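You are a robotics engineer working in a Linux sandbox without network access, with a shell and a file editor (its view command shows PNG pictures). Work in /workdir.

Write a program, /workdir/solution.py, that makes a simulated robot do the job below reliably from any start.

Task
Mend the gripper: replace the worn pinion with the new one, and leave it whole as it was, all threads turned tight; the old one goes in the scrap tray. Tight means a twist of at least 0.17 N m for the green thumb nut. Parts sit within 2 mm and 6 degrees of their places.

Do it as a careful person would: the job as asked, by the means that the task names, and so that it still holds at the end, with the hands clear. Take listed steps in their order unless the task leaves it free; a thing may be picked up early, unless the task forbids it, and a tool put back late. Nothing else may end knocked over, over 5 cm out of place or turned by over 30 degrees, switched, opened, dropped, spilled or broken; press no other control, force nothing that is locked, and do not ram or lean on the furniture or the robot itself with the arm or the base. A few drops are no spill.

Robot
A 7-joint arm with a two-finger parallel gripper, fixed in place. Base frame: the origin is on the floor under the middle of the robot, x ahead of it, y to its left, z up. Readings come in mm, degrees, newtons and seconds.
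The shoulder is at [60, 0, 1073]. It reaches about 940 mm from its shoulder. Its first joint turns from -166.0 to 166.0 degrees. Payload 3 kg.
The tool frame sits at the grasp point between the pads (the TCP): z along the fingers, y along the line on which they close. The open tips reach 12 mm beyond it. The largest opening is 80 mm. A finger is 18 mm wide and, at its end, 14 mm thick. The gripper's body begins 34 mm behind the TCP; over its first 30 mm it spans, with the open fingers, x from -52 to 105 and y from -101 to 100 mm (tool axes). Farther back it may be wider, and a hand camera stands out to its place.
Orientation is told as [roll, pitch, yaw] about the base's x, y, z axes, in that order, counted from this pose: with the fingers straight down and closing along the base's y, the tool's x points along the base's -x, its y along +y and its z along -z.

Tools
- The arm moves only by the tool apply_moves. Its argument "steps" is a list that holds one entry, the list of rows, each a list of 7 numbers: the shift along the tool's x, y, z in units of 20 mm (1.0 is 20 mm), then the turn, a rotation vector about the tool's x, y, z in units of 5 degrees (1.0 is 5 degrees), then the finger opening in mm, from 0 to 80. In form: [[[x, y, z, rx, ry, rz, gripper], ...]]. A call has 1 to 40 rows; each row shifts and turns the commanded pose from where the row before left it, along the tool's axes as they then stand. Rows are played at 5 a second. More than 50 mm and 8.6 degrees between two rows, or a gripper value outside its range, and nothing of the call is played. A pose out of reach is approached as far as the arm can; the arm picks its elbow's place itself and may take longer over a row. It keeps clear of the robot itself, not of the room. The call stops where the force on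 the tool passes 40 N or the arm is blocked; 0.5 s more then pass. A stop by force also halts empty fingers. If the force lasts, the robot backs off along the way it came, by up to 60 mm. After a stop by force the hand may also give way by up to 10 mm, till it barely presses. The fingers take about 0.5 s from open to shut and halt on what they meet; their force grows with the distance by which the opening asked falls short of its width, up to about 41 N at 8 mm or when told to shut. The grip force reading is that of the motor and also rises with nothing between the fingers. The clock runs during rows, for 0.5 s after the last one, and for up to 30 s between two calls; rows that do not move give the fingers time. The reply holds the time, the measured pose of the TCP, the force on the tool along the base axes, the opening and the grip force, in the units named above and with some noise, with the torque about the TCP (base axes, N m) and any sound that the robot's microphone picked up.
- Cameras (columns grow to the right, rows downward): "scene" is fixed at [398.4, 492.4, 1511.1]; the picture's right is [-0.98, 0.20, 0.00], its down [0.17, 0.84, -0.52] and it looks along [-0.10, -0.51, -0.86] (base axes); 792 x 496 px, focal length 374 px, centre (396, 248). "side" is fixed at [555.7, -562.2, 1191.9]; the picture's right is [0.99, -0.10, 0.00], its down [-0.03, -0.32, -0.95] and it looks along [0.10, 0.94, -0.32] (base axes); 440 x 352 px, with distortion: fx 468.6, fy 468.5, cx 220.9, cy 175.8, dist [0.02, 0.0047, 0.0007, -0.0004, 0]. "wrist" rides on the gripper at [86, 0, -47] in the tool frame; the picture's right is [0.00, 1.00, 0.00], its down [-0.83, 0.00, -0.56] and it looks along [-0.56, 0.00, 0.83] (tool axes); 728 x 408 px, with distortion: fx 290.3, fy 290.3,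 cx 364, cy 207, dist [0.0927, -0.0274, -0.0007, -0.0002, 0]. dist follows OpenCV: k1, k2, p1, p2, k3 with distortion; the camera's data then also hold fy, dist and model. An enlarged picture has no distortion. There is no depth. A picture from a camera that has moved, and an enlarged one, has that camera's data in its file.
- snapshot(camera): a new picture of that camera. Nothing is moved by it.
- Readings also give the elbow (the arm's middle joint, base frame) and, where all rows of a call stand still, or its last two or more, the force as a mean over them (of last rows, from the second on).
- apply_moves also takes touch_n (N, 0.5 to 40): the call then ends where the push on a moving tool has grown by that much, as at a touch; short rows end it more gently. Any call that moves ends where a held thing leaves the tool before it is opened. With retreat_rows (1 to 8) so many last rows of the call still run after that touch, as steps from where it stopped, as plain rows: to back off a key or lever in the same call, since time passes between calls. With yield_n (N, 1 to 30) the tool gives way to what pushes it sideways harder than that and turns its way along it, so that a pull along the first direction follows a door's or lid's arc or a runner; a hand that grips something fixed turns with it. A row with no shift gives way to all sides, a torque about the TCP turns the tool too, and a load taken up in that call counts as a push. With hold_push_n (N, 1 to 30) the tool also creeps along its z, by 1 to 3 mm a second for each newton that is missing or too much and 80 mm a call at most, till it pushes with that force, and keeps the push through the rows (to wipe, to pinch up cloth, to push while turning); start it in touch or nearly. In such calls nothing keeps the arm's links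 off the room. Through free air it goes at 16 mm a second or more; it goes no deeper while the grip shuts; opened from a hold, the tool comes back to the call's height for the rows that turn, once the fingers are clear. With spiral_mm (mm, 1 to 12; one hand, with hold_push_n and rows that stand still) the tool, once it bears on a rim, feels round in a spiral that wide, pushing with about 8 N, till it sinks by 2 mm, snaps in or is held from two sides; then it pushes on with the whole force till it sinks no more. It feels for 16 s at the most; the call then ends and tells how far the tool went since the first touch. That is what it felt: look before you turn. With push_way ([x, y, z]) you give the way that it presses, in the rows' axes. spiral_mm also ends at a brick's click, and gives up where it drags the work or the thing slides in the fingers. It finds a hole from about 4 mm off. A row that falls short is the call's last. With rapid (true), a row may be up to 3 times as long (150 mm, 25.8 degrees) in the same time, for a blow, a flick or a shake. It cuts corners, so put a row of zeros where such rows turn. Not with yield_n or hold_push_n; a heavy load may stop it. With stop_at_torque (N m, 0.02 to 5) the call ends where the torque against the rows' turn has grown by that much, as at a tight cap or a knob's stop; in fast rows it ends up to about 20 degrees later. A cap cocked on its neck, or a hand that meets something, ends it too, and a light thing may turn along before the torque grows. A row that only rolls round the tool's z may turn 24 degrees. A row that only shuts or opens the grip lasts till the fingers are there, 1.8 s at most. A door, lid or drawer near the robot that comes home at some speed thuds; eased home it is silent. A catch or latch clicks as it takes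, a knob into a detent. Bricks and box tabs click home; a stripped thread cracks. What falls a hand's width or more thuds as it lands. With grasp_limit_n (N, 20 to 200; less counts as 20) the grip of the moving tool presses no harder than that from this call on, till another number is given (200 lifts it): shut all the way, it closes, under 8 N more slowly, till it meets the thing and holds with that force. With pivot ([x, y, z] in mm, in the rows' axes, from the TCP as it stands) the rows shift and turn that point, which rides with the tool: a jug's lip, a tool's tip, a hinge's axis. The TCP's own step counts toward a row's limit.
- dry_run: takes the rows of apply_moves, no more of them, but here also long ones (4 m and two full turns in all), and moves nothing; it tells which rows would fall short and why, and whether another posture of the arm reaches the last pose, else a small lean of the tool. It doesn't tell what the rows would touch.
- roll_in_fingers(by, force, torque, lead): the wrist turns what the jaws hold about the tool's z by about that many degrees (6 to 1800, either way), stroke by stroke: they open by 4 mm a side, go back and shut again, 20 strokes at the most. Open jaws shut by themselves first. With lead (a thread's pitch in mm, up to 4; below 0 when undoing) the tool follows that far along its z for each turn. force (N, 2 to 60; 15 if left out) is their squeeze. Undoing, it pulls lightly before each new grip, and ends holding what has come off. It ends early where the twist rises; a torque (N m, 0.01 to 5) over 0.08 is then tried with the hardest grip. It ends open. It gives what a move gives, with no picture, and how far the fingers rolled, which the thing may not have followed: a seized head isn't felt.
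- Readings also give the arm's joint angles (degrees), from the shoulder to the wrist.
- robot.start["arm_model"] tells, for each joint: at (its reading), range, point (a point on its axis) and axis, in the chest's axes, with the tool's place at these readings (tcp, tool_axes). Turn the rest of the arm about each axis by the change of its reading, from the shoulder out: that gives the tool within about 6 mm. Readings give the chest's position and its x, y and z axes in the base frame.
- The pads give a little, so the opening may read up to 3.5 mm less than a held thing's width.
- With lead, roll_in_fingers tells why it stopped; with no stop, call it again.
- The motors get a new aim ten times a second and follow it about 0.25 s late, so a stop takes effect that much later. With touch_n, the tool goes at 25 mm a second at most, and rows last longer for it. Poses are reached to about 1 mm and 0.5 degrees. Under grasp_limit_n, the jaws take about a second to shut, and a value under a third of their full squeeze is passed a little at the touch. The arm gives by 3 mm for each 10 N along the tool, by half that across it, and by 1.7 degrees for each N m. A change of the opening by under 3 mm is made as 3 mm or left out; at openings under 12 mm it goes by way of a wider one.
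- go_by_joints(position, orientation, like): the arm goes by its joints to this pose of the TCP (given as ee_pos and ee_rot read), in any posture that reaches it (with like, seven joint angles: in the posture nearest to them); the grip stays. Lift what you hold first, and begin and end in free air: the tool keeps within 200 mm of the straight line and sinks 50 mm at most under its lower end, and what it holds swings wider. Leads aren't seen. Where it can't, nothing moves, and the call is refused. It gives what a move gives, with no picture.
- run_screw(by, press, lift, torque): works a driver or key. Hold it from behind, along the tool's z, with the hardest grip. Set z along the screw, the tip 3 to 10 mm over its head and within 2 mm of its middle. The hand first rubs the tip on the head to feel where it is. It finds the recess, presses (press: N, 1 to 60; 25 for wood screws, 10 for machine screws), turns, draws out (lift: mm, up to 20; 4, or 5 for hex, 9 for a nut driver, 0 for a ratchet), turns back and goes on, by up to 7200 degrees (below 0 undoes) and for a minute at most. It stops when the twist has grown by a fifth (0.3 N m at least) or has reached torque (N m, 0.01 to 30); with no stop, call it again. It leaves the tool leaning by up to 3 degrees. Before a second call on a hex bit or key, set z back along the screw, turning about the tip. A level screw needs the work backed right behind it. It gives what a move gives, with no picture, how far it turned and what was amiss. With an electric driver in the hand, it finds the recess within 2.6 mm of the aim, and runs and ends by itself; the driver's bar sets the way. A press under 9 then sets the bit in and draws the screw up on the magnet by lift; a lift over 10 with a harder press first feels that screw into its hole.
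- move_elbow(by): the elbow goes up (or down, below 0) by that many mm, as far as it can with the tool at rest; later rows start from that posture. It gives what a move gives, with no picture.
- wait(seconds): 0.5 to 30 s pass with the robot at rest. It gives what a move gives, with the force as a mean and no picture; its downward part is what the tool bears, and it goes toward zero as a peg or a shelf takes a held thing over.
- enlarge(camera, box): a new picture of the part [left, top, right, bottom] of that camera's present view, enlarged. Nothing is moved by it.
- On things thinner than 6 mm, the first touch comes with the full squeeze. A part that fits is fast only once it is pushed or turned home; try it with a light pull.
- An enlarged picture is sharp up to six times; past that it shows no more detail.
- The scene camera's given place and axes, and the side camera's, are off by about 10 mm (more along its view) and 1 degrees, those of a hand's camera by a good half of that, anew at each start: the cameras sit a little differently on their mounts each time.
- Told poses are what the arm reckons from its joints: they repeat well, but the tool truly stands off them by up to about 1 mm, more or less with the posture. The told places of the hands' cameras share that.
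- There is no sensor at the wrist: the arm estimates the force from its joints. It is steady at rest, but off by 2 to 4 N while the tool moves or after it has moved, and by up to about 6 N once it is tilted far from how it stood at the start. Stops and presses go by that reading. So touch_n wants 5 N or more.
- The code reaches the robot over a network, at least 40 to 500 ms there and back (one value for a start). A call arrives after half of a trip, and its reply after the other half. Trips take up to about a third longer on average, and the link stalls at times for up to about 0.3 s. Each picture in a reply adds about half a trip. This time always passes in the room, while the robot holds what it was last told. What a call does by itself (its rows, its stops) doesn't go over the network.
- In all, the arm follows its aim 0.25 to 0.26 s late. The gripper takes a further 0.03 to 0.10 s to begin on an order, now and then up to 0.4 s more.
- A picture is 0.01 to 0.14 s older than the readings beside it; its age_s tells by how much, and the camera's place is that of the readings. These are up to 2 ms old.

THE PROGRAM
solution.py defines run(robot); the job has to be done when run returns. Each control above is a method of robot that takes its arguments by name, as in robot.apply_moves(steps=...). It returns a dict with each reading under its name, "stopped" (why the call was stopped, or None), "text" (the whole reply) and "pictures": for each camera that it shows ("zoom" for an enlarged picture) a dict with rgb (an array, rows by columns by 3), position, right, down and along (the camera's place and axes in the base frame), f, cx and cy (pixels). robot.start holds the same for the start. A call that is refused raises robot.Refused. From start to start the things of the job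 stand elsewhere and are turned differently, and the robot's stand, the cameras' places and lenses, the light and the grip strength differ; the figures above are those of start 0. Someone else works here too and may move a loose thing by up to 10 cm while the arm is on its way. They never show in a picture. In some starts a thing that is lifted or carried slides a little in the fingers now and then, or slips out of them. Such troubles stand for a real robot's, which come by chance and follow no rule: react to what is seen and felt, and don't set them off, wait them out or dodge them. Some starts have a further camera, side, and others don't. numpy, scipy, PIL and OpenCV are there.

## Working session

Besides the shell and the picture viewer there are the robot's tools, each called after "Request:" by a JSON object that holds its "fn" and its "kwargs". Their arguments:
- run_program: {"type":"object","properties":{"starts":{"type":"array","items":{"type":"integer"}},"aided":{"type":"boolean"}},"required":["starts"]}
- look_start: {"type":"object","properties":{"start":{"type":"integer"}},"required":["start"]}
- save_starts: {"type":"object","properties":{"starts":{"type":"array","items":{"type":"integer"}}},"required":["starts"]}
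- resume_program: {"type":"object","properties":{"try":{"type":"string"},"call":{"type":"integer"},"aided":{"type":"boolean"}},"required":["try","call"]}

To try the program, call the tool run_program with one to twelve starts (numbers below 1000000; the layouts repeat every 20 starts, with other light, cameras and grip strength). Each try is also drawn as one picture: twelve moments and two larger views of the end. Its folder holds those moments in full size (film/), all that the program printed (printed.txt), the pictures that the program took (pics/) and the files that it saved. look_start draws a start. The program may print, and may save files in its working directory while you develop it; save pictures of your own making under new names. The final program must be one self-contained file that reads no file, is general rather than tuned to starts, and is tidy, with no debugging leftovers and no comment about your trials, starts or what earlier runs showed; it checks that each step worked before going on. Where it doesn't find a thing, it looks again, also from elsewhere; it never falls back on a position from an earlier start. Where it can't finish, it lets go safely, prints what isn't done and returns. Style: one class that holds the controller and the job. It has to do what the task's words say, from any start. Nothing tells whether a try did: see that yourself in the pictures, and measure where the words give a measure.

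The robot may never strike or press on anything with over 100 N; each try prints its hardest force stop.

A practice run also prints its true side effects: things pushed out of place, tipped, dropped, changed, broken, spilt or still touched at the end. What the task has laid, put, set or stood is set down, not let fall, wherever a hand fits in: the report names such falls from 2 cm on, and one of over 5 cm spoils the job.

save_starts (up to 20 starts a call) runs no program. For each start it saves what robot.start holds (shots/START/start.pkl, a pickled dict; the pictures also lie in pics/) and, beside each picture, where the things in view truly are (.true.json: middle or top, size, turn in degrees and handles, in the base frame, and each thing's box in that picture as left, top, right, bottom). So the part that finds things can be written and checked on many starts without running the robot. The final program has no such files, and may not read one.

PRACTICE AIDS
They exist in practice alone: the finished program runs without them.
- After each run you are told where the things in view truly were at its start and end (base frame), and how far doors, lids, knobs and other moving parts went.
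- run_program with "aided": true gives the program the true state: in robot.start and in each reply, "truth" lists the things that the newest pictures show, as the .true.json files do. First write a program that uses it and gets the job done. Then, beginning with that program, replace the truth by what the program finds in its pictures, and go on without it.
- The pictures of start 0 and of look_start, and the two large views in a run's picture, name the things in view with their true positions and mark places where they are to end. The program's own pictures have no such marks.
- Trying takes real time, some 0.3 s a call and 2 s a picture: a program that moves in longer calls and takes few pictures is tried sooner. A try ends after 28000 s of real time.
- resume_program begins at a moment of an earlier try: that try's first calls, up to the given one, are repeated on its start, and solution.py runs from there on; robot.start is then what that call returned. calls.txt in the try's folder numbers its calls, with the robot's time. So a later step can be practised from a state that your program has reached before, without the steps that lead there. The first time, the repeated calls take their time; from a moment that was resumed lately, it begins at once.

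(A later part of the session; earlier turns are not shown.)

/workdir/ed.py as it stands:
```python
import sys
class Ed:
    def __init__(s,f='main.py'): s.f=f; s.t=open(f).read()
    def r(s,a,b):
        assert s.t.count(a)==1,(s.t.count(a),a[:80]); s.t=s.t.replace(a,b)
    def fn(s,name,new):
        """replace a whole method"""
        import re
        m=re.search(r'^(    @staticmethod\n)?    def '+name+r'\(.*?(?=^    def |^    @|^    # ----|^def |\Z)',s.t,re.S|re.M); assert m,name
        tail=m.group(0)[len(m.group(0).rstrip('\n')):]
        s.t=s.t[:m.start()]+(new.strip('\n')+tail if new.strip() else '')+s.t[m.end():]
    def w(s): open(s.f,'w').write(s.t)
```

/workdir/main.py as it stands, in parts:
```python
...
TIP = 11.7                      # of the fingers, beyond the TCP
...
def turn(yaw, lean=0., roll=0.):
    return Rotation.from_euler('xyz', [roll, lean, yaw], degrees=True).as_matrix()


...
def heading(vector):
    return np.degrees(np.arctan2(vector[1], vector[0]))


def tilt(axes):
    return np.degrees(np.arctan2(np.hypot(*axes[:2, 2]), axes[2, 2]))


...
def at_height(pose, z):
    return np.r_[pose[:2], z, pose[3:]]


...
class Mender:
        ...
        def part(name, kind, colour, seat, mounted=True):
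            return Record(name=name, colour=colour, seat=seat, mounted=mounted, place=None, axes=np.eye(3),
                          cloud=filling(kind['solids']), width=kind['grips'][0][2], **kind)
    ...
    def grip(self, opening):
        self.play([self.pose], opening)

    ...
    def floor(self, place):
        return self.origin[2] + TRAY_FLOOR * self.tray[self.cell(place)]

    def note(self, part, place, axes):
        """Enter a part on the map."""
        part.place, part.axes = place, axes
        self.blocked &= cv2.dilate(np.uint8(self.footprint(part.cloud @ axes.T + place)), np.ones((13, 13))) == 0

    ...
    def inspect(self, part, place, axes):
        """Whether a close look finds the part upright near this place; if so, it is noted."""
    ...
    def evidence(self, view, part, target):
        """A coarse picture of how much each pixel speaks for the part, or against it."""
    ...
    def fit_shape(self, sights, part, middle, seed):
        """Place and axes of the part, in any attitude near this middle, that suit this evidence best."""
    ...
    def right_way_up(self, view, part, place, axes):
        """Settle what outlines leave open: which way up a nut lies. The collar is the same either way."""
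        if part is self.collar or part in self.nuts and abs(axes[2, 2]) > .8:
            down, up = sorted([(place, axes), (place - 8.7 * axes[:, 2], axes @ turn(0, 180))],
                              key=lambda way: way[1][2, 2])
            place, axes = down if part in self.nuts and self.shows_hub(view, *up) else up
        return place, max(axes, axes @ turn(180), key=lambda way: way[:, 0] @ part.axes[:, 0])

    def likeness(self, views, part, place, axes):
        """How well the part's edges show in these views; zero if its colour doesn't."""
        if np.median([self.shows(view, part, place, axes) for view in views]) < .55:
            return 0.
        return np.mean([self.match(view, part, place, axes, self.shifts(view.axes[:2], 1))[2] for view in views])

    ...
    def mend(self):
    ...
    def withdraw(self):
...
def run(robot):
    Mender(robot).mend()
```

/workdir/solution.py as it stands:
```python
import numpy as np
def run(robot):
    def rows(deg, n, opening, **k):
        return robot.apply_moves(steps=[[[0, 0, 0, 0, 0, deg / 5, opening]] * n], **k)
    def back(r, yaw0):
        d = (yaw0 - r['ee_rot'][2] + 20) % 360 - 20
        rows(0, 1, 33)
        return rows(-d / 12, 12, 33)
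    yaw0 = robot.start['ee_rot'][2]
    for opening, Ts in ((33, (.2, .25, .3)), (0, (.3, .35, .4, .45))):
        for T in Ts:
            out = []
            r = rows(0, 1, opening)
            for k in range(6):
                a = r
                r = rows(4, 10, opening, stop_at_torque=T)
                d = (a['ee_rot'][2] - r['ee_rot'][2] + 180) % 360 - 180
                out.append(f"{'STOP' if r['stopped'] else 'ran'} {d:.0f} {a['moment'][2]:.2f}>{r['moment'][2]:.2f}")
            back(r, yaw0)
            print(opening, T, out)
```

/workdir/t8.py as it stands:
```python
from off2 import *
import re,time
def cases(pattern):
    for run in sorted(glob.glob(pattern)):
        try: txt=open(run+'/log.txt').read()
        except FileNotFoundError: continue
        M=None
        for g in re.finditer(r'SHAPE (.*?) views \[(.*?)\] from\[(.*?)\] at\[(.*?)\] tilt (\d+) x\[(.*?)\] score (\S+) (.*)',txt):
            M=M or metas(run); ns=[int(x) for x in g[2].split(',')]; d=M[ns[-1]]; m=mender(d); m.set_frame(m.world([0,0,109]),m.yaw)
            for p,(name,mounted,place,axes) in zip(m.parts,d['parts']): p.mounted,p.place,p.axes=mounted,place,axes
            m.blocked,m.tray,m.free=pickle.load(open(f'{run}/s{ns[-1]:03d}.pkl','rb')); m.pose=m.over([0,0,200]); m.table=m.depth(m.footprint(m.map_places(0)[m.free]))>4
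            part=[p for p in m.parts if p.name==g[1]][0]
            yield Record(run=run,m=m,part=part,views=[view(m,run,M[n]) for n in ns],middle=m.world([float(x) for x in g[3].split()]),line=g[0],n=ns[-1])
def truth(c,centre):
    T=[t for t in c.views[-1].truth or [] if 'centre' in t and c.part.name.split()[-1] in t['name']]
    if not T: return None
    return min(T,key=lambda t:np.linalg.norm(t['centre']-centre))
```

```bash
cd /workdir && cat > e_t.py <<'E'
from ed import Ed
e=Ed()
e.r('''        """Place and axes of the part, in any attitude near this middle, that suit this evidence best."""
''','''        """Place and axes of the part near this middle that suit this evidence best: upright with seed 0, else in
        any attitude.
        """
''')
e.r('''        reach = 4 + part.radius / 2
        fit = differential_evolution(misfit, [(-reach, reach)] * 3 + [(-200, 200), (-10, 190), (-100, 100)],
''','''        reach, tilts = 4 + part.radius / 2, (-10, 190) if seed else (1, 2)
        fit = differential_evolution(misfit, [(-reach, reach)] * 3 + [(-200, 200), tilts, (-100, 100)],
''')
e.r('''        for seed in range(6 if part is self.bridge else 3):
            place, axes = self.right_way_up(views[0], part, *self.fit_shape(sights, part, middle, seed))
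            if self.likeness(views, part, place, axes) > (.35 if part is self.bridge else .2):
                self.note(part, place, axes)
                top = self.floor(place) + part.height
                if tilt(axes) < 15 and abs(place[2] - top) < 3:
                    self.inspect(part, at_height(place, top), turn(heading(axes[:, 0])))
                return True
        return False
''','''        seeds, least, sure = (7, .35, .45) if part is self.bridge else (4, .2, .35)
        fits = []
        while len(fits) < seeds and not any(score > sure for score, *_ in fits):
            place, axes = self.right_way_up(views[0], part, *self.fit_shape(sights, part, middle, len(fits)))
            fits.append((self.likeness(views, part, place, axes), place, axes))
        score, place, axes = max(fits, key=lambda fit: fit[0])
        if score > least:
            self.note(part, place, axes)
            top = self.floor(place) + part.height
            if tilt(axes) < 15 and abs(place[2] - top) < 3:
                self.inspect(part, at_height(place, top), turn(heading(axes[:, 0])))
        return score > least
''')
e.w()
E
python e_t.py; cat > t21.py <<'E'
from t8 import *
k=int(sys.argv[1]); seen=set(); i=0; cnt={}
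for pat in ('runs/023_*','runs/021_start5[02]','runs/020_*','runs/019_*','runs/018_*','runs/017_*'):
  for c in cases(pat):
    if (c.run,c.n) in seen: continue
    seen.add((c.run,c.n)); T=truth(c,c.middle)
    if T is None or np.linalg.norm(T['centre']-c.middle)>(50 if c.part.name=='bridge' else 20) or c.n>560: continue
    key=(c.run,c.part.name,round(T['tilt']/10)); cnt[key]=cnt.get(key,0)+1
    if cnt[key]>1: continue
    i+=1
    if i%2!=k: continue
    m=c.m; sights=[m.evidence(v,c.part,c.middle) for v in c.views]; out=[]
    for seed in range(2):
        t=time.time(); place,axes=m.right_way_up(c.views[0],c.part,*m.fit_shape(sights,c.part,c.middle,seed)); s=m.likeness(c.views,c.part,place,axes)
        err=np.linalg.norm(place-axes[:,2]*c.part.height/2-T['centre'])
        out.append(f"tilt {tilt(axes):3.0f} err {err:4.1f} score {s:.2f} {time.time()-t:2.0f}s")
    print(c.run[5:],c.n,c.part.name,'true',T['tilt'],' | '.join(out),flush=True)
E
(OMP_NUM_THREADS=1 timeout 560 python t21.py 0 > o0.txt 2>&1 &) ; OMP_NUM_THREADS=1 timeout 560 python t21.py 1 > o1.txt 2>&1; sleep 5; cat o0.txt o1.txt | sort -k3,4
```

```text
017_start1 151 bridge true 0 tilt   2 err  1.3 score 0.46  7s | tilt   0 err  1.0 score 0.47 14s
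017_start4 195 bridge true 90 tilt   2 err  4.2 score 0.23  9s | tilt  93 err  1.2 score 0.46 10s
019_start1 147 bridge true 90 tilt   2 err 10.6 score 0.21 10s | tilt 170 err  5.6 score 0.25 22s
019_start10 455 bridge true 132 tilt   1 err 22.3 score 0.16 12s | tilt 131 err 25.3 score 0.23 28s
019_start24 196 bridge true 1 tilt   1 err  1.8 score 0.53  8s | tilt   1 err  1.1 score 0.53 14s
019_start24 384 bridge true 90 tilt   1 err  6.1 score 0.26 10s | tilt  89 err  1.2 score 0.47 17s
019_start24 407 bridge true 110 tilt   1 err  4.1 score 0.00 16s | tilt 109 err  0.6 score 0.49 21s
019_start37 195 bridge true 132 tilt   2 err  9.0 score 0.27  9s | tilt  50 err  6.4 score 0.43 12s
019_start37 218 bridge true 110 tilt   1 err  2.6 score 0.00 13s | tilt 108 err  1.0 score 0.55 20s
019_start37 240 bridge true 90 tilt   1 err  3.7 score 0.21 12s | tilt  92 err  0.9 score 0.45 21s
023_start53 239 bridge true 0 tilt   2 err  1.3 score 0.55  7s | tilt 178 err  5.2 score 0.35 10s
017_start1 272 collar true 29 tilt   2 err  0.7 score 0.25  3s | tilt  29 err  1.0 score 0.36  6s
019_start11 221 collar true 0 tilt   2 err  1.6 score 0.45  3s | tilt   0 err  1.4 score 0.47  4s
021_start50 196 collar true 0 tilt   2 err  1.4 score 0.38  3s | tilt   2 err  1.3 score 0.38  5s
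023_start54 216 collar true 0 tilt   2 err  1.4 score 0.50  3s | tilt   4 err  1.6 score 0.41  4s
017_start11 129 far nut true 180 tilt 179 err  5.3 score 0.22  4s | tilt 175 err  1.3 score 0.26  3s
017_start14 132 far nut true 180 tilt 179 err  5.0 score 0.25  2s | tilt 179 err  1.0 score 0.30  4s
017_start7 131 far nut true 0 tilt   1 err  1.7 score 0.35  2s | tilt  10 err  1.0 score 0.27  3s
017_start9 129 far nut true 180 tilt 179 err 10.5 score 0.24  3s | tilt 178 err  6.1 score 0.29  4s
019_start11 131 far nut true 180 tilt 179 err  4.2 score 0.25  3s | tilt 179 err  1.2 score 0.26  5s
019_start11 156 far nut true 0 tilt   1 err  1.8 score 0.44  3s | tilt  16 err  0.8 score 0.29  4s
019_start3 189 far nut true 180 tilt 179 err  4.5 score 0.23  3s | tilt 174 err  1.1 score 0.26  5s
019_start36 185 far nut true 0 tilt   2 err  1.4 score 0.37  3s | tilt   6 err  1.4 score 0.35  5s
019_start7 131 far nut true 180 tilt 179 err  4.9 score 0.25  3s | tilt 175 err  1.4 score 0.26  5s
019_start9 133 far nut true 0 tilt   2 err  2.3 score 0.45  2s | tilt  13 err  1.0 score 0.30  3s
023_start35 312 far nut true 0 tilt   1 err  1.7 score 0.44  3s | tilt  11 err  0.8 score 0.34  4s
023_start60 331 far nut true 0 tilt   2 err  1.7 score 0.43  2s | tilt   9 err  1.8 score 0.35  4s
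019_start10 116 near nut true 0 tilt   1 err  1.6 score 0.48  3s | tilt  15 err  0.9 score 0.32  5s
019_start10 93 near nut true 180 tilt 179 err  4.3 score 0.28  3s | tilt 176 err  1.3 score 0.33  4s
019_start3 91 near nut true 0 tilt   2 err  1.1 score 0.41  3s | tilt  14 err  0.7 score 0.29  4s
019_start36 95 near nut true 0 tilt   2 err  1.3 score 0.45  2s | tilt   8 err  1.6 score 0.36  4s
019_start5 91 near nut true 180 tilt 179 err  4.3 score 0.27  2s | tilt 180 err  0.5 score 0.31  5s
021_start52 250 near nut true 0 tilt   1 err  1.4 score 0.43  3s | tilt   2 err  1.5 score 0.42  4s
023_start19 247 near nut true 0 tilt   2 err  1.1 score 0.46  3s | tilt  11 err  0.7 score 0.36  3s
023_start64 251 near nut true 0 tilt   1 err  1.6 score 0.44  3s | tilt   9 err  0.9 score 0.35  4s
018_start23 187 new pinion true 0 tilt   1 err  0.2 score 0.51 23s | tilt   1 err  0.3 score 0.53 32s
018_start24 189 new pinion true 0 tilt   2 err  0.6 score 0.41 22s | tilt   4 err  1.1 score 0.28 31s
023_start45 184 new pinion true 0 tilt   1 err  1.1 score 0.37 25s | tilt   2 err  1.1 score 0.42 32s
```

```bash
cd /workdir && cat > e_t.py <<'E'
from ed import Ed
e=Ed()
e.r('''        while len(fits) < seeds and not any(score > sure for score, *_ in fits):
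            place, axes = self.right_way_up(views[0], part, *self.fit_shape(sights, part, middle, len(fits)))
            fits.append((self.likeness(views, part, place, axes), place, axes))
''','''        for seed in range(seeds):
            place, axes = self.right_way_up(views[0], part, *self.fit_shape(sights, part, middle, seed))
            fits.append((self.likeness(views, part, place, axes) * (seed > 0 or tilt(axes) < 5), place, axes))
            if fits[-1][0] > sure:
                break
''')
e.w()
E
python e_t.py; cp main.py old/main_v5.py; cat x3.py; cat mk.sh
```

```text
# practice only: let parts fall over the unit, to have states to recover from
def prepare(m):
    rng = np.random.default_rng(int(abs(m.pose[:3].sum() * 977 + m.lens['rgb'].sum())) % 2 ** 31)
    names = [p.name for p in (*m.nuts, m.bridge, m.collar, m.worn)]
    order = [(n, 'off') for n in names] + [(n, 'on') for n in ('new pinion', 'collar', 'bridge', 'near nut', 'far nut')]
    plan = [c for c in order if rng.random() < .45]; L('PLAN', plan)
    play = m.play
    def dropping(poses, opening, **options):
        key = m.held and (m.held.name, 'on' if (m.held.name, 'seen') in plan else 'off')
        if m.held and not options and key in plan and len(poses) > 2:
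            a, b = m.local(m.pose[:3]), m.local(poses[-1][:3])
            way = [t for t in np.linspace(0, 1, 50) if abs((a + t * (b - a))[0]) < 65 and abs((a + t * (b - a))[1]) < 70 and (a + t * (b - a))[2] > 100]
            if way and (np.linalg.norm((b - a)[:2]) > 30 or rng.random() < .25):
                plan.remove(key); t = rng.choice(way); end = poses[-1]; at = m.pose + t * (end - m.pose)
                m.move(at); L('DROP', key, F(m.local(at[:3])))
                on = (end - at) * min(1, 12 / (np.linalg.norm((end - at)[:3]) + 1e-6), 6 / (np.linalg.norm((end - at)[3:]) + 1e-6))
                play([at + on, at + 2 * on], m.held.span + 6); m.grip(0)
        return play(poses, opening, **options)
    m.play = dropping
    fit = m.fit
    def fitting(part):
        if (part.name, 'seen') not in plan: plan.append((part.name, 'seen'))
        return fit(part)
    fitting.__name__ = 'fit'; m.fit = fitting
#!/bin/bash
cd /workdir; cat main.py dev.py $@ > solution.py; python -m pyflakes main.py 2>/dev/null; python -c "import solution" && wc -l main.py
```

```bash
cd /workdir && cat > e_t.py <<'E'
from ed import Ed
e=Ed()
e.r('''                self.reply = self.robot.go_by_joints(position=self.pose[:3].tolist(), orientation=self.pose[3:].tolist(),
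                                                     like=[outward, 0, 0, 120, 0, 60, outward - self.pose[5]])
''','''                self.reply = self.robot.go_by_joints(
                    position=self.pose[:3].tolist(), orientation=self.pose[3:].tolist(),
                    like=[outward, 0, 0, 120, 0, 60, outward - self.pose[5]])
''')
e.r('''            return not ((abs(x) < 10) & (z < TIP + .5) & (z > -40) & ((abs(y) > grasp.grip[2] / 2 + 3) | (z < -31))).any()
''','''            level_with_fingers = (abs(x) < 10) & (z < TIP + .5) & (z > -40)
            return not (level_with_fingers & ((abs(y) > grasp.grip[2] / 2 + 3) | (z < -31))).any()
''')
e.r('''        except (RuntimeError, self.robot.Refused) as trouble:
            print(f'Stopped: {trouble}.')
            print('Not done:', ', '.join(f'{step.__name__} the {part.name}' for step, part in steps) or 'the last check')
        self.withdraw()
''','''        except Exception as trouble:
            left = [f'{step.__name__} the {part.name}' for step, part in steps] + ['check the jaws']
            print(f'Stopped: {trouble}. Not done: {", ".join(left)}.')
        self.withdraw()
''')
e.r('''    def withdraw(self):
        try:
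''','''    def withdraw(self):
        """End with an empty, open hand high over the table."""
        try:
''')
e.r('''    def mend(self):
''','''    def mend(self):
        """Do the whole job. Whatever stops it, tell what is left to do and draw the hand clear."""
''')
e.w()
E
python e_t.py; awk 'length>120{print FILENAME":"FNR": "length}' main.py; ./mk.sh
```

```text
1286 main.py
```

Request:
{"fn": "run_program", "kwargs": {"starts": [65,66,67,68,69,70,71,72,73,74,75,76], "aided": true}}

```text
start 65: the program ran to its end; ended at 695 s after 345 calls; force stops 0; side effects: none; picture: runs/027_start65/film.png
truly, at the start (base frame, mm): gripper jaw middle [611.0, 397.0, 811.0], turned -45.0 degrees; gripper jaw middle [584.0, 402.0, 811.0], turned 135.0 degrees; pinion middle [610.0, 190.0, 731.0], turned 158.0 degrees; gripper bridge middle [598.0, 400.0, 810.0], turned -45.0 degrees; green thumb nut middle [564.0, 366.0, 822.0], turned -45.0 degrees; green thumb nut middle [631.0, 433.0, 822.0], turned -45.0 degrees; worn pinion middle [598.0, 400.0, 789.0], turned -45.0 degrees; scrap top [767.0, 258.0, 724.0], turned -45.0 degrees; USB cable connector middle [664.0, -18.0, 723.0], turned -135.0 degrees
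truly, at the end (base frame, mm): gripper jaw middle [611.0, 397.0, 811.0], turned -45.0 degrees; gripper jaw middle [584.0, 402.0, 811.0], turned 135.0 degrees; pinion middle [598.0, 400.0, 789.0], turned -122.0 degrees; gripper bridge middle [598.0, 400.0, 810.0], turned -45.0 degrees; green thumb nut middle [564.0, 366.0, 822.0], turned -16.0 degrees; green thumb nut middle [631.0, 433.0, 822.0], turned -26.0 degrees; worn pinion middle [771.0, 256.0, 735.0], turned -113.0 degrees; scrap top [767.0, 258.0, 724.0], turned -45.0 degrees; gripper leaflet middle [701.0, 566.0, 853.0], turned -40.0 degrees; scrap tray middle [767.0, 258.0, 734.0], turned -45.0 degrees
The gripper is mended.
END calls 345 t 695 cpu 28

start 66: the program ran to its end; ended at 732 s after 345 calls; force stops 0; side effects: none; picture: runs/027_start66/film.png
truly, at the start (base frame, mm): gripper jaw middle [575.0, 433.0, 811.0], turned -45.0 degrees; gripper jaw middle [549.0, 437.0, 811.0], turned 135.0 degrees; pinion middle [316.0, 413.0, 731.0], turned 52.0 degrees; gripper bridge middle [562.0, 435.0, 810.0], turned -45.0 degrees; green thumb nut middle [528.0, 401.0, 822.0], turned -45.0 degrees; green thumb nut middle [596.0, 469.0, 822.0], turned -45.0 degrees; worn pinion middle [562.0, 435.0, 789.0], turned -45.0 degrees; scrap top [666.0, 357.0, 724.0], turned 136.0 degrees; USB cable connector middle [629.0, 17.0, 723.0], turned -135.0 degrees; scrap tray middle [666.0, 357.0, 734.0], turned 136.0 degrees; USB cable connector middle [704.0, 25.0, 723.0], turned 45.0 degrees
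truly, at the end (base frame, mm): gripper jaw middle [575.0, 433.0, 811.0], turned -45.0 degrees; gripper jaw middle [549.0, 437.0, 811.0], turned 135.0 degrees; pinion middle [562.0, 435.0, 789.0], turned 135.0 degrees; gripper bridge middle [562.0, 436.0, 810.0], turned -45.0 degrees; green thumb nut middle [528.0, 401.0, 822.0], turned -23.0 degrees; green thumb nut middle [596.0, 469.0, 822.0], turned -21.0 degrees; worn pinion middle [675.0, 357.0, 735.0], turned -159.0 degrees; scrap top [667.0, 357.0, 724.0], turned 136.0 degrees; gripper leaflet middle [776.0, 481.0, 853.0], turned -45.0 degrees; scrap tray middle [667.0, 357.0, 734.0], turned 136.0 degrees
The gripper is mended.
END calls 345 t 731 cpu 30

start 67: the program ran to its end; ended at 724 s after 351 calls; force stops 0; side effects: none; picture: runs/027_start67/film.png
truly, at the start (base frame, mm): gripper jaw middle [540.0, 327.0, 811.0], turned -45.0 degrees; gripper jaw middle [514.0, 331.0, 811.0], turned 135.0 degrees; pinion middle [254.0, 351.0, 731.0], turned -21.0 degrees; brass collar middle [527.0, 329.0, 804.0], turned -45.0 degrees; gripper bridge middle [527.0, 329.0, 810.0], turned -45.0 degrees; green thumb nut middle [493.0, 295.0, 822.0], turned -45.0 degrees; green thumb nut middle [561.0, 363.0, 822.0], turned -45.0 degrees; worn pinion middle [527.0, 329.0, 789.0], turned -45.0 degrees; scrap top [400.0, 257.0, 724.0], turned -97.0 degrees; scrap tray middle [400.0, 257.0, 734.0], turned -97.0 degrees
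truly, at the end (base frame, mm): gripper jaw middle [540.0, 327.0, 811.0], turned -45.0 degrees; gripper jaw middle [514.0, 331.0, 811.0], turned 135.0 degrees; pinion middle [527.0, 329.0, 789.0], turned 84.0 degrees; brass collar middle [527.0, 329.0, 804.0], turned -11.0 degrees; gripper bridge middle [527.0, 328.0, 810.0], turned -45.0 degrees; green thumb nut middle [493.0, 295.0, 822.0], turned 46.0 degrees; green thumb nut middle [561.0, 363.0, 822.0], turned 66.0 degrees; worn pinion middle [400.0, 259.0, 735.0], turned -15.0 degrees; scrap top [400.0, 257.0, 724.0], turned -97.0 degrees; scrap tray middle [400.0, 257.0, 734.0], turned -97.0 degrees; gripper leaflet middle [792.0, 459.0, 853.0], turned -42.0 degrees
The gripper is mended.
END calls 351 t 724 cpu 28

start 68: the program ran to its end; ended at 696 s after 346 calls; force stops 0; side effects: none; picture: runs/027_start68/film.png
truly, at the start (base frame, mm): gripper jaw middle [611.0, 256.0, 811.0], turned -45.0 degrees; gripper jaw middle [584.0, 260.0, 811.0], turned 135.0 degrees; pinion middle [379.0, 297.0, 731.0], turned 8.0 degrees; gripper bridge middle [598.0, 258.0, 810.0], turned -45.0 degrees; green thumb nut middle [564.0, 224.0, 822.0], turned -45.0 degrees; green thumb nut middle [631.0, 292.0, 822.0], turned -45.0 degrees; worn pinion middle [598.0, 258.0, 789.0], turned -45.0 degrees; scrap top [521.0, 178.0, 727.0], turned -162.0 degrees; scrap tray middle [521.0, 177.0, 737.0], turned -162.0 degrees
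truly, at the end (base frame, mm): gripper jaw middle [611.0, 256.0, 811.0], turned -45.0 degrees; gripper jaw middle [584.0, 260.0, 811.0], turned 135.0 degrees; pinion middle [598.0, 258.0, 789.0], turned 109.0 degrees; gripper bridge middle [598.0, 258.0, 810.0], turned -45.0 degrees; green thumb nut middle [564.0, 224.0, 822.0], turned 11.0 degrees; green thumb nut middle [631.0, 292.0, 822.0], turned -27.0 degrees; worn pinion middle [509.0, 175.0, 738.0], turned -104.0 degrees; scrap top [521.0, 178.0, 727.0], turned -162.0 degrees; gripper leaflet middle [730.0, 460.0, 853.0], turned -25.0 degrees; scrap tray middle [521.0, 177.0, 737.0], turned -162.0 degrees
The gripper is mended.
END calls 346 t 696 cpu 28

start 69: the program ran to its end; ended at 776 s after 377 calls; force stops 0; side effects: none; picture: runs/027_start69/film.png
truly, at the start (base frame, mm): gripper jaw middle [575.0, 291.0, 811.0], turned -45.0 degrees; gripper jaw middle [549.0, 296.0, 811.0], turned 135.0 degrees; pinion middle [520.0, 459.0, 731.0], turned 164.0 degrees; brass collar middle [562.0, 294.0, 804.0], turned -45.0 degrees; gripper bridge middle [562.0, 294.0, 810.0], turned -45.0 degrees; green thumb nut middle [528.0, 260.0, 822.0], turned -45.0 degrees; green thumb nut middle [596.0, 328.0, 822.0], turned -45.0 degrees; worn pinion middle [562.0, 294.0, 789.0], turned -45.0 degrees; scrap top [732.0, 152.0, 724.0], turned -45.0 degrees; USB cable connector middle [629.0, -124.0, 723.0], turned -135.0 degrees
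truly, at the end (base frame, mm): gripper jaw middle [575.0, 291.0, 811.0], turned -45.0 degrees; gripper jaw middle [549.0, 296.0, 811.0], turned 135.0 degrees; pinion middle [562.0, 294.0, 789.0], turned -96.0 degrees; brass collar middle [562.0, 294.0, 804.0], turned -46.0 degrees; gripper bridge middle [563.0, 293.0, 810.0], turned -45.0 degrees; green thumb nut middle [528.0, 260.0, 822.0], turned -5.0 degrees; green thumb nut middle [596.0, 328.0, 822.0], turned 111.0 degrees; worn pinion middle [736.0, 151.0, 735.0], turned -109.0 degrees; scrap top [732.0, 152.0, 724.0], turned -45.0 degrees; gripper leaflet middle [699.0, 537.0, 853.0], turned -31.0 degrees; scrap tray middle [732.0, 152.0, 734.0], turned -45.0 degrees
The gripper is mended.
END calls 377 t 776 cpu 36

start 70: the program ran to its end; ended at 686 s after 355 calls; force stops 0; side effects: none; picture: runs/027_start70/film.png
truly, at the start (base frame, mm): gripper jaw middle [681.0, 327.0, 811.0], turned -45.0 degrees; gripper jaw middle [655.0, 331.0, 811.0], turned 135.0 degrees; pinion middle [523.0, 354.0, 731.0], turned 58.0 degrees; brass collar middle [668.0, 329.0, 804.0], turned -45.0 degrees; gripper bridge middle [668.0, 329.0, 810.0], turned -45.0 degrees; green thumb nut middle [634.0, 295.0, 822.0], turned -45.0 degrees; green thumb nut middle [702.0, 363.0, 822.0], turned -45.0 degrees; worn pinion middle [668.0, 329.0, 789.0], turned -45.0 degrees; scrap top [653.0, 211.0, 724.0], turned -52.0 degrees
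truly, at the end (base frame, mm): gripper jaw middle [681.0, 327.0, 811.0], turned -45.0 degrees; gripper jaw middle [655.0, 331.0, 811.0], turned 135.0 degrees; pinion middle [668.0, 329.0, 789.0], turned -173.0 degrees; brass collar middle [668.0, 329.0, 804.0], turned 89.0 degrees; gripper bridge middle [669.0, 329.0, 810.0], turned -45.0 degrees; green thumb nut middle [634.0, 295.0, 822.0], turned -3.0 degrees; green thumb nut middle [702.0, 363.0, 822.0], turned 51.0 degrees; worn pinion middle [651.0, 216.0, 735.0], turned -112.0 degrees; scrap top [653.0, 211.0, 724.0], turned -52.0 degrees; scrap tray middle [653.0, 211.0, 734.0], turned -52.0 degrees; gripper leaflet middle [879.0, 493.0, 853.0], turned -28.0 degrees
The gripper is mended.
END calls 355 t 686 cpu 28

start 71: the program ran to its end; ended at 737 s after 374 calls; force stops 0; side effects: none; picture: runs/027_start71/film.png
truly, at the start (base frame, mm): gripper jaw middle [613.0, -251.0, 811.0], turned -90.0 degrees; gripper jaw middle [597.0, -229.0, 811.0], turned 90.0 degrees; pinion middle [592.0, -364.0, 731.0], turned -17.0 degrees; brass collar middle [605.0, -240.0, 804.0], turned -90.0 degrees; gripper bridge middle [605.0, -240.0, 810.0], turned -90.0 degrees; green thumb nut middle [557.0, -240.0, 822.0], turned -90.0 degrees; green thumb nut middle [653.0, -240.0, 822.0], turned -90.0 degrees; worn pinion middle [605.0, -240.0, 789.0], turned -90.0 degrees; scrap top [625.0, -460.0, 724.0], turned -90.0 degrees
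truly, at the end (base frame, mm): gripper jaw middle [613.0, -251.0, 811.0], turned -90.0 degrees; gripper jaw middle [597.0, -229.0, 811.0], turned 90.0 degrees; pinion middle [605.0, -240.0, 789.0], turned 39.0 degrees; brass collar middle [605.0, -240.0, 804.0], turned -87.0 degrees; gripper bridge middle [605.0, -241.0, 810.0], turned -90.0 degrees; green thumb nut middle [557.0, -240.0, 822.0], turned -155.0 degrees; green thumb nut middle [653.0, -240.0, 822.0], turned 90.0 degrees; worn pinion middle [627.0, -464.0, 735.0], turned -154.0 degrees; scrap top [625.0, -460.0, 724.0], turned -90.0 degrees; gripper leaflet middle [874.0, -164.0, 853.0], turned -89.0 degrees; scrap tray middle [625.0, -460.0, 734.0], turned -90.0 degrees
The gripper is mended.
END calls 374 t 737 cpu 36

start 72: the program ran to its end; ended at 1080 s after 539 calls; force stops 0; side effects: none; picture: runs/027_start72/film.png
truly, at the start (base frame, mm): gripper jaw middle [611.0, 397.0, 811.0], turned -45.0 degrees; gripper jaw middle [584.0, 402.0, 811.0], turned 135.0 degrees; pinion middle [482.0, 447.0, 731.0], turned -83.0 degrees; gripper bridge middle [598.0, 400.0, 810.0], turned -45.0 degrees; green thumb nut middle [564.0, 366.0, 822.0], turned -45.0 degrees; green thumb nut middle [631.0, 433.0, 822.0], turned -45.0 degrees; worn pinion middle [598.0, 400.0, 789.0], turned -45.0 degrees; scrap top [539.0, 313.0, 724.0], turned -38.0 degrees; scrap tray middle [539.0, 313.0, 734.0], turned -38.0 degrees; USB cable connector middle [664.0, -18.0, 723.0], turned -135.0 degrees; USB cable connector middle [740.0, -10.0, 723.0], turned 45.0 degrees; USB cable middle [743.0, -21.0, 722.0]
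truly, at the end (base frame, mm): gripper jaw middle [611.0, 397.0, 811.0], turned -45.0 degrees; gripper jaw middle [584.0, 402.0, 811.0], turned 135.0 degrees; pinion middle [598.0, 400.0, 789.0], turned 31.0 degrees; gripper bridge middle [598.0, 399.0, 810.0], turned -45.0 degrees; green thumb nut middle [564.0, 366.0, 822.0], turned 93.0 degrees; green thumb nut middle [631.0, 433.0, 822.0], turned 164.0 degrees; worn pinion middle [535.0, 308.0, 735.0], turned -45.0 degrees; scrap top [539.0, 313.0, 724.0], turned -38.0 degrees; scrap tray middle [539.0, 313.0, 734.0], turned -38.0 degrees; gripper leaflet middle [873.0, 514.0, 853.0], turned -31.0 degrees
Trouble with the bridge: it slipped out of the fingers.
Trouble with the worn pinion: it could not be put in the tray.
Trouble with the worn pinion: it could not be put in the tray.
The gripper is mended.
END calls 539 t 1080 cpu 159

start 73: the program ran to its end; ended at 796 s after 381 calls; force stops 0; side effects: none; picture: runs/027_start73/film.png
truly, at the start (base frame, mm): gripper jaw middle [646.0, 362.0, 811.0], turned -45.0 degrees; gripper jaw middle [620.0, 367.0, 811.0], turned 135.0 degrees; pinion middle [536.0, 390.0, 731.0], turned -163.0 degrees; gripper bridge middle [633.0, 364.0, 810.0], turned -45.0 degrees; green thumb nut middle [599.0, 330.0, 822.0], turned -45.0 degrees; green thumb nut middle [667.0, 398.0, 822.0], turned -45.0 degrees; worn pinion middle [633.0, 364.0, 789.0], turned -45.0 degrees; scrap top [803.0, 223.0, 724.0], turned -45.0 degrees; USB cable connector middle [699.0, -53.0, 723.0], turned -135.0 degrees; USB cable connector middle [775.0, -46.0, 723.0], turned 45.0 degrees; USB cable middle [778.0, -56.0, 722.0]
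truly, at the end (base frame, mm): gripper jaw middle [646.0, 362.0, 811.0], turned -45.0 degrees; gripper jaw middle [620.0, 367.0, 811.0], turned 135.0 degrees; pinion middle [633.0, 365.0, 789.0], turned -44.0 degrees; gripper bridge middle [633.0, 364.0, 810.0], turned -45.0 degrees; green thumb nut middle [599.0, 330.0, 822.0], turned 22.0 degrees; green thumb nut middle [667.0, 398.0, 822.0], turned -20.0 degrees; worn pinion middle [808.0, 222.0, 735.0], turned -120.0 degrees; scrap top [803.0, 223.0, 724.0], turned -45.0 degrees; gripper leaflet middle [721.0, 566.0, 853.0], turned -42.0 degrees; scrap tray middle [803.0, 223.0, 734.0], turned -45.0 degrees
The gripper is mended.
END calls 381 t 796 cpu 33

start 74: the program ran to its end; ended at 783 s after 375 calls; force stops 0; side effects: none; picture: runs/027_start74/film.png
truly, at the start (base frame, mm): gripper jaw middle [646.0, 362.0, 811.0], turned -45.0 degrees; gripper jaw middle [620.0, 367.0, 811.0], turned 135.0 degrees; pinion middle [512.0, 305.0, 731.0], turned 157.0 degrees; brass collar middle [633.0, 364.0, 804.0], turned -45.0 degrees; gripper bridge middle [633.0, 364.0, 810.0], turned -45.0 degrees; green thumb nut middle [599.0, 330.0, 822.0], turned -45.0 degrees; green thumb nut middle [667.0, 398.0, 822.0], turned -45.0 degrees; worn pinion middle [633.0, 364.0, 789.0], turned -45.0 degrees; scrap top [803.0, 223.0, 724.0], turned -45.0 degrees; USB cable connector middle [699.0, -53.0, 723.0], turned -135.0 degrees; USB cable connector middle [775.0, -46.0, 723.0], turned 45.0 degrees; USB cable middle [778.0, -56.0, 722.0]; scrap tray middle [803.0, 223.0, 734.0], turned -45.0 degrees
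truly, at the end (base frame, mm): gripper jaw middle [646.0, 362.0, 811.0], turned -45.0 degrees; gripper jaw middle [620.0, 367.0, 811.0], turned 135.0 degrees; pinion middle [633.0, 364.0, 789.0], turned 135.0 degrees; brass collar middle [633.0, 364.0, 804.0], turned 3.0 degrees; gripper bridge middle [633.0, 365.0, 810.0], turned -45.0 degrees; green thumb nut middle [599.0, 330.0, 822.0], turned 34.0 degrees; green thumb nut middle [667.0, 398.0, 822.0], turned 171.0 degrees; worn pinion middle [802.0, 226.0, 735.0], turned -107.0 degrees; scrap top [803.0, 223.0, 724.0], turned -45.0 degrees; gripper leaflet middle [830.0, 489.0, 853.0], turned -33.0 degrees; scrap tray middle [803.0, 223.0, 734.0], turned -45.0 degrees
The gripper is mended.
END calls 375 t 783 cpu 54

start 75: the program ran to its end; ended at 652 s after 349 calls; force stops 0; side effects: none; picture: runs/027_start75/film.png
truly, at the start (base frame, mm): gripper jaw middle [575.0, 291.0, 811.0], turned -45.0 degrees; gripper jaw middle [549.0, 296.0, 811.0], turned 135.0 degrees; pinion middle [455.0, 176.0, 731.0], turned 8.0 degrees; gripper bridge middle [562.0, 294.0, 810.0], turned -45.0 degrees; green thumb nut middle [528.0, 260.0, 822.0], turned -45.0 degrees; green thumb nut middle [596.0, 328.0, 822.0], turned -45.0 degrees; worn pinion middle [562.0, 294.0, 789.0], turned -45.0 degrees; scrap top [651.0, 350.0, 724.0], turned 149.0 degrees
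truly, at the end (base frame, mm): gripper jaw middle [575.0, 291.0, 811.0], turned -45.0 degrees; gripper jaw middle [549.0, 296.0, 811.0], turned 135.0 degrees; pinion middle [562.0, 294.0, 789.0], turned 109.0 degrees; gripper bridge middle [562.0, 293.0, 810.0], turned -45.0 degrees; green thumb nut middle [528.0, 260.0, 822.0], turned 7.0 degrees; green thumb nut middle [596.0, 328.0, 822.0], turned -20.0 degrees; worn pinion middle [660.0, 357.0, 735.0], turned -134.0 degrees; scrap top [652.0, 351.0, 724.0], turned 149.0 degrees; scrap tray middle [652.0, 351.0, 734.0], turned 149.0 degrees; gripper leaflet middle [698.0, 549.0, 853.0], turned -48.0 degrees
The gripper is mended.
END calls 349 t 652 cpu 28

start 76: the program ran to its end; ended at 785 s after 360 calls; force stops 0; side effects: none; picture: runs/027_start76/film.png
truly, at the start (base frame, mm): gripper jaw middle [575.0, 291.0, 811.0], turned -45.0 degrees; gripper jaw middle [549.0, 296.0, 811.0], turned 135.0 degrees; pinion middle [479.0, 323.0, 731.0], turned -115.0 degrees; gripper bridge middle [562.0, 293.0, 810.0], turned -45.0 degrees; green thumb nut middle [528.0, 260.0, 822.0], turned -45.0 degrees; green thumb nut middle [596.0, 327.0, 822.0], turned -45.0 degrees; worn pinion middle [562.0, 293.0, 789.0], turned -45.0 degrees; scrap top [732.0, 152.0, 724.0], turned -45.0 degrees
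truly, at the end (base frame, mm): gripper jaw middle [575.0, 291.0, 811.0], turned -45.0 degrees; gripper jaw middle [549.0, 296.0, 811.0], turned 135.0 degrees; pinion middle [562.0, 294.0, 789.0], turned 32.0 degrees; gripper bridge middle [562.0, 293.0, 810.0], turned -45.0 degrees; green thumb nut middle [528.0, 260.0, 822.0], turned -16.0 degrees; green thumb nut middle [596.0, 327.0, 822.0], turned -2.0 degrees; worn pinion middle [733.0, 156.0, 735.0], turned -110.0 degrees; scrap top [732.0, 152.0, 724.0], turned -45.0 degrees; gripper leaflet middle [733.0, 535.0, 853.0], turned -44.0 degrees; scrap tray middle [732.0, 152.0, 734.0], turned -45.0 degrees
The gripper is mended.
END calls 360 t 784 cpu 33
```

```bash
cd /workdir && for d in runs/027_*; do echo -n "${d:9} "; awk '/== tighten/{s=s" | "} /spin<tighten/{s=s (($0~/torque/)?"T":"-")} /tighten ->/{s=s" "$3} END{print s}' $d/log.txt; done; awk '/== remove bridge/{p=1} /== fit new/{p=0} p' runs/027_start72/log.txt | grep -v "^#[0-9]* [0-9]*s \(travel\|grip\)" | sed -E 's/ J\[[^]]*\]//; s/ Mz\S+//' | cut -c1-190 | head -120
```

```text
start65  | TT- True | TT- True
start66  | TT- True | T-T- True
start67  | -TT- True | TT- True
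start68  | TT- True | TT- True
start69  | TT- True | TT- True
start70  | T--T- True | T-T- True
start71  | TT- True | TT- True
start72  | TT- True | T-T- True
start73  | T------ False | TT- True | TT- True
start74  | TT- True | TT- True
start75  | TT- True | T-T- True
start76  | TT- True | TT- True
== remove bridge
#113 232s feel<reach_in [-0.5 0.4 115.1] [0.0 0.1 135.0] F[0.2 -0.5 0.3] w32.4 g0 
#114 234s feel<reach_in [-0.3 0.4 109.5] [0.0 0.1 135.0] F[0.8 -1.2 0.6] w32.4 g0 
#116 237s feel<raise_clear [-0.0 0.6 136.3] [0.0 0.1 135.0] F[0.0 -0.5 -1.8] w20.5 g44 
== lay_aside 
   PUT bridge [76.0 172.3 39.2] [0.0 0.0 136.6] tilt 0
TROUBLE remove bridge it slipped out of the fingers
== free_hand 
#121 245s feel<free_hand [76.1 173.2 99.0] [0.1 0.1 136.5] F[0.0 0.1 -2.4] w32.9 g0 
== look_at_seat bridge
#124 look look_at_seat<persist
   match look_at_seat v124 at[-0.00 -1.47 114.50] d[-0.00 -1.47 -1.50] yaw -0.2 score 0.16 col 0.31 err[-0.9 -1.7 10.4] tilt0 yawerr -0.3
#126 look look_at_seat<persist
   match look_at_seat v126 at[0.00 0.03 121.34] d[0.00 0.03 5.34] yaw -6.9 score 0.20 col 0.15 err[-8.0 11.1 10.2] tilt0 yawerr -7.0
   look_at_seat -> inf
   TRUTH jaw 8.0 -11.1 91.3 y0 t0; jaw -7.6 11.5 91.3 y-180 t0; pinion -48.1 115.4 11.3 y-38 t0; collar 0.9 0.2 84.3 y0 t0; bridge 76.3 172.2 20.3 y1 t0; nut -131.5 108.2 6.3 y2 t0; nut 78.2
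== remove bridge
== pick bridge
== locate bridge
#128 look take_overviews<locate
#130 look take_overviews<locate
#132 look take_overviews<locate
== candidates bridge
   candidates -> ['66 172 20', '14 348 20']
== survey bridge
#135 look look_down<survey
#138 look look_down<survey
#140 look look_down<survey
#143 look look_down<survey
#145 look look_down<survey
   SHAPE bridge views [135, 138, 140, 143, 145] from[41.8 172.0 18.6] at[76.1 170.4 19.7] tilt 1 x[1.00 0.03 -0.01] score 0.58 true gripper bridge err[-0.1 -1.8 -0.6] tilt0 cpu 11
#147 look look_down<inspect
   match inspect v147 at[75.49 171.54 39.60] d[-0.73 0.66 0.00] yaw 1.3 score 0.60 col 0.92 err[-0.8 -0.6 -0.5] tilt0 yawerr 0.2
   survey -> True
   GRASP bridge [75.8 171.5 24.6] [-0.0 -10.0 226.2] grip -17,31 open 45 straight False cost 21 cpu 0.9
#149 292s feel<pick [75.1 171.4 32.7] [-0.1 -10.4 -133.9] F[0.9 -0.6 0.4] w45.1 g0 
#150 294s feel<pick [76.4 171.4 25.3] [-0.1 -10.3 -133.9] F[0.1 -1.2 -0.7] w45.1 g0 
#152 297s feel<raise_clear [75.7 171.6 49.8] [-0.1 -10.3 -133.9] F[1.1 -0.5 -1.8] w31.3 g44 
== lay_aside 
   PUT bridge [44.2 -258.8 25.6] [0.0 -10.0 -53.4] tilt 0
#156 310s feel<put_down [43.1 -259.1 41.4] [-0.1 -9.8 -53.6] F[0.5 0.0 -1.3] w31.3 g45 
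#157 313s feel<put_down [44.0 -258.5 25.6] [-0.2 -9.8 -53.6] F[0.6 0.1 -0.1] w31.3 g44 stopped in row 14: TOUCH
== locate bridge
#161 look look_down<inspect
   match inspect v161 at[44.57 -259.61 39.60] d[0.76 0.23 0.00] yaw 81.5 score 0.55 col 0.83 err[0.2 -0.4 -0.5] tilt0 yawerr 0.4
   GRASP bridge [44.6 -259.6 24.6] [-0.0 0.0 -53.6] grip -17,31 open 45 straight False cost 23 cpu 1.5
#164 336s feel<pick [43.8 -259.4 32.3] [-0.1 0.0 -53.8] F[0.0 -0.9 0.8] w45.1 g0 
#165 337s feel<pick [43.9 -259.2 24.3] [-0.1 0.0 -53.8] F[-0.5 -1.3 0.9] w45.1 g0 
#167 340s feel<raise_clear [44.1 -259.7 50.3] [-0.1 0.0 -53.8] F[0.5 -1.7 -1.8] w31.1 g44 
== lay_aside 
   PUT bridge [44.2 -260.3 24.3] [0.0 0.0 176.6] tilt 0
#171 look check_hold<put_down
   match check_hold v171 at[43.69 -259.13 67.72] d[-0.39 0.49 0.94] yaw -48.7 score 0.57 col 0.96 err[-0.7 0.0 -1.4] tilt0 yawerr 0.3
#172 353s feel<put_down [44.1 -259.5 32.7] [0.0 0.2 176.3] F[0.5 -1.1 -0.6] w31.1 g44 
#173 356s feel<put_down [44.1 -258.9 24.4] [0.0 0.1 176.3] F[0.3 0.1 1.5] w31.1 g44 stopped in row 9: TOUCH
== locate bridge
#177 look look_down<inspect
   match inspect v177 at[44.34 -258.58 39.60] d[0.90 -0.50 0.00] yaw -48.6 score 0.57 col 0.94 err[-0.1 0.6 -0.5] tilt0 yawerr 0.3
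   GRASP bridge [44.3 -258.6 39.6] [-0.0 0.0 86.3] grip -5,21 open 35 straight True cost -42 cpu 1.4
#179 366s feel<pick [44.2 -258.3 47.1] [0.3 -0.1 86.6] F[0.8 -0.8 1.9] w35.1 g0 
#180 368s feel<pick [44.0 -258.4 39.5] [0.3 -0.1 86.6] F[1.5 0.0 0.3] w35.1 g0 
#181 look pick<remove
   match pick v181 at[44.21 -258.81 39.60] d[-0.13 -0.22 0.00] yaw -48.6 score 0.46 col 0.94 err[-0.2 0.4 -0.5] tilt0 yawerr 0.3
== lay_aside 
   PUT bridge [43.9 -260.0 39.8] [0.0 0.0 96.6] tilt 0
#186 look check_hold<put_down
   match check_hold v186 at[44.05 -259.23 69.28] d[0.41 0.47 1.31] yaw -38.8 score 0.68 col 0.94 err[0.5 0.6 -0.8] tilt0 yawerr 0.2
#187 375s feel<put_down [43.8 -259.3 48.2] [-0.2 -0.2 96.5] F[0.5 0.0 0.7] w20.5 g44 
#188 378s feel<put_down [43.7 -259.4 39.5] [0.0 -0.1 96.5] F[0.3 -0.8 1.1] w20.5 g44 stopped in row 9: TOUCH
== remove collar
#193 387s feel<reach_in [-0.1 -0.1 100.1] [0.0 0.2 134.8] F[1.2 -0.5 1.4] w28.6 g0 
#194 388s feel<reach_in [-0.5 -0.1 93.7] [0.0 0.2 134.8] F[1.0 -1.6 0.8] w28.6 g0 
#196 392s feel<raise_clear [-0.5 0.1 109.9] [0.0 0.1 134.8] F[0.3 0.3 -2.1] w18.9 g44 
== lay_aside 
   PUT collar [13.2 -149.3 14.9] [0.0 -10.0 176.6] tilt 10
#200 look check_hold<put_down
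   match check_hold v200 at[12.51 -149.09 40.99] d[0.00 0.00 2.69] yaw 41.6 score 0.84 col 0.47 err[-0.4 -0.2 0.3] tilt10
#201 400s feel<put_down [12.9 -149.7 22.0] [-0.1 -10.2 176.4] F[0.1 -0.5 0.6] w18.9 g44 
#202 402s feel<put_down [13.6 -149.9 15.4] [-0.1 -10.2 176.4] F[-0.5 -0.7 1.7] w18.9 g44 stopped in row 9: TOUCH
== remove worn pinion
#207 412s feel<reach_in [0.2 -0.5 89.8] [-0.1 0.0 134.8] F[-0.5 -1.4 1.0] w25.9 g0 
#208 413s feel<reach_in [-0.2 -0.6 84.0] [-0.1 0.0 134.8] F[-0.2 -0.8 0.7] w25.9 g0 
#210 417s feel<raise_clear [-0.1 -0.2 121.3] [-0.1 0.0 134.8] F[0.0 0.2 -0.6] w15.9 g44 
== scrap 
#214 look look_down<look_at_tray
#216 look look_down<look_at_tray
#218 look look_down<look_at_tray
#220 look look_down<look_at_tray
#222 look look_down<look_at_tray
TROUBLE remove worn pinion it could not be put in the tray
== free_hand 
#223 463s feel<raise_clear [-39.9 -22.5 210.9] [-0.2 20.1 43.2] F[-0.3 0.0 -2.3] w15.9 g44 
== lay_aside 
   PUT worn pinion [44.0 251.4 25.8] [0.0 0.0 136.6] tilt 0
#227 472s feel<put_down [43.8 250.1 40.3] [0.0 0.1 136.5] F[0.2 0.2 1.0] w15.9 g44 
#228 475s feel<put_down [44.2 250.3 25.6] [0.0 0.1 136.5] F[0.2 -1.2 1.3] w15.9 g44 stopped in row 13: TOUCH
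#231 479s feel<free_hand [43.2 250.6 55.0] [0.0 0.1 136.5] F[0.7 -1.2 -1.2] w35.9 g0 
== remove worn pinion
== scrap 
#235 look look_down<look_at_tray
   shows in tray 0.00
== locate worn pinion
#239 look look_down<inspect
   match inspect v239 at[44.08 250.78 22.00] d[-0.10 -0.17 0.00] yaw 1.9 score 0.43 col 0.91 err[-0.2 0.2 -0.3] tilt0 yawerr -0.2
== pick worn pinion
== locate worn pinion
#241 look look_down<inspect
   match inspect v241 at[44.08 250.71 22.00] d[0.00 -0.07 0.00] yaw 1.9 score 0.44 col 0.91 err[-0.2 0.1 -0.3] tilt0 yawerr -0.2
   GRASP worn pinion [44.1 250.7 26.5] [0.0 0.0 97.2] grip -5,16 open 30 straight True cost -38 cpu 1.2
#245 503s feel<pick [43.9 250.7 34.7] [0.1 0.2 96.9] F[0.3 -0.8 0.4] w30.0 g0 
#246 505s feel<pick [43.7 250.8 26.2] [0.1 0.3 96.9] F[-0.1 -1.4 -0.3] w30.0 g0 
#247 look pick<scrap
   match pick v247 at[44.08 251.15 22.00] d[-0.00 0.44 0.00] yaw 1.9 score 0.35 col 0.73 err[-0.2 0.6 -0.3] tilt0 yawerr -0.2
#252 look look_down<look_at_tray
#254 look look_down<look_at_tray
#256 look look_down<look_at_tray
#258 look look_down<look_at_tray
TROUBLE remove worn pinion it could not be put in the tray
== free_hand 
#259 548s feel<raise_clear [-38.5 -21.8 210.4] [0.0 20.1 43.3] F[1.2 -0.2 -1.9] w15.7 g44 
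```

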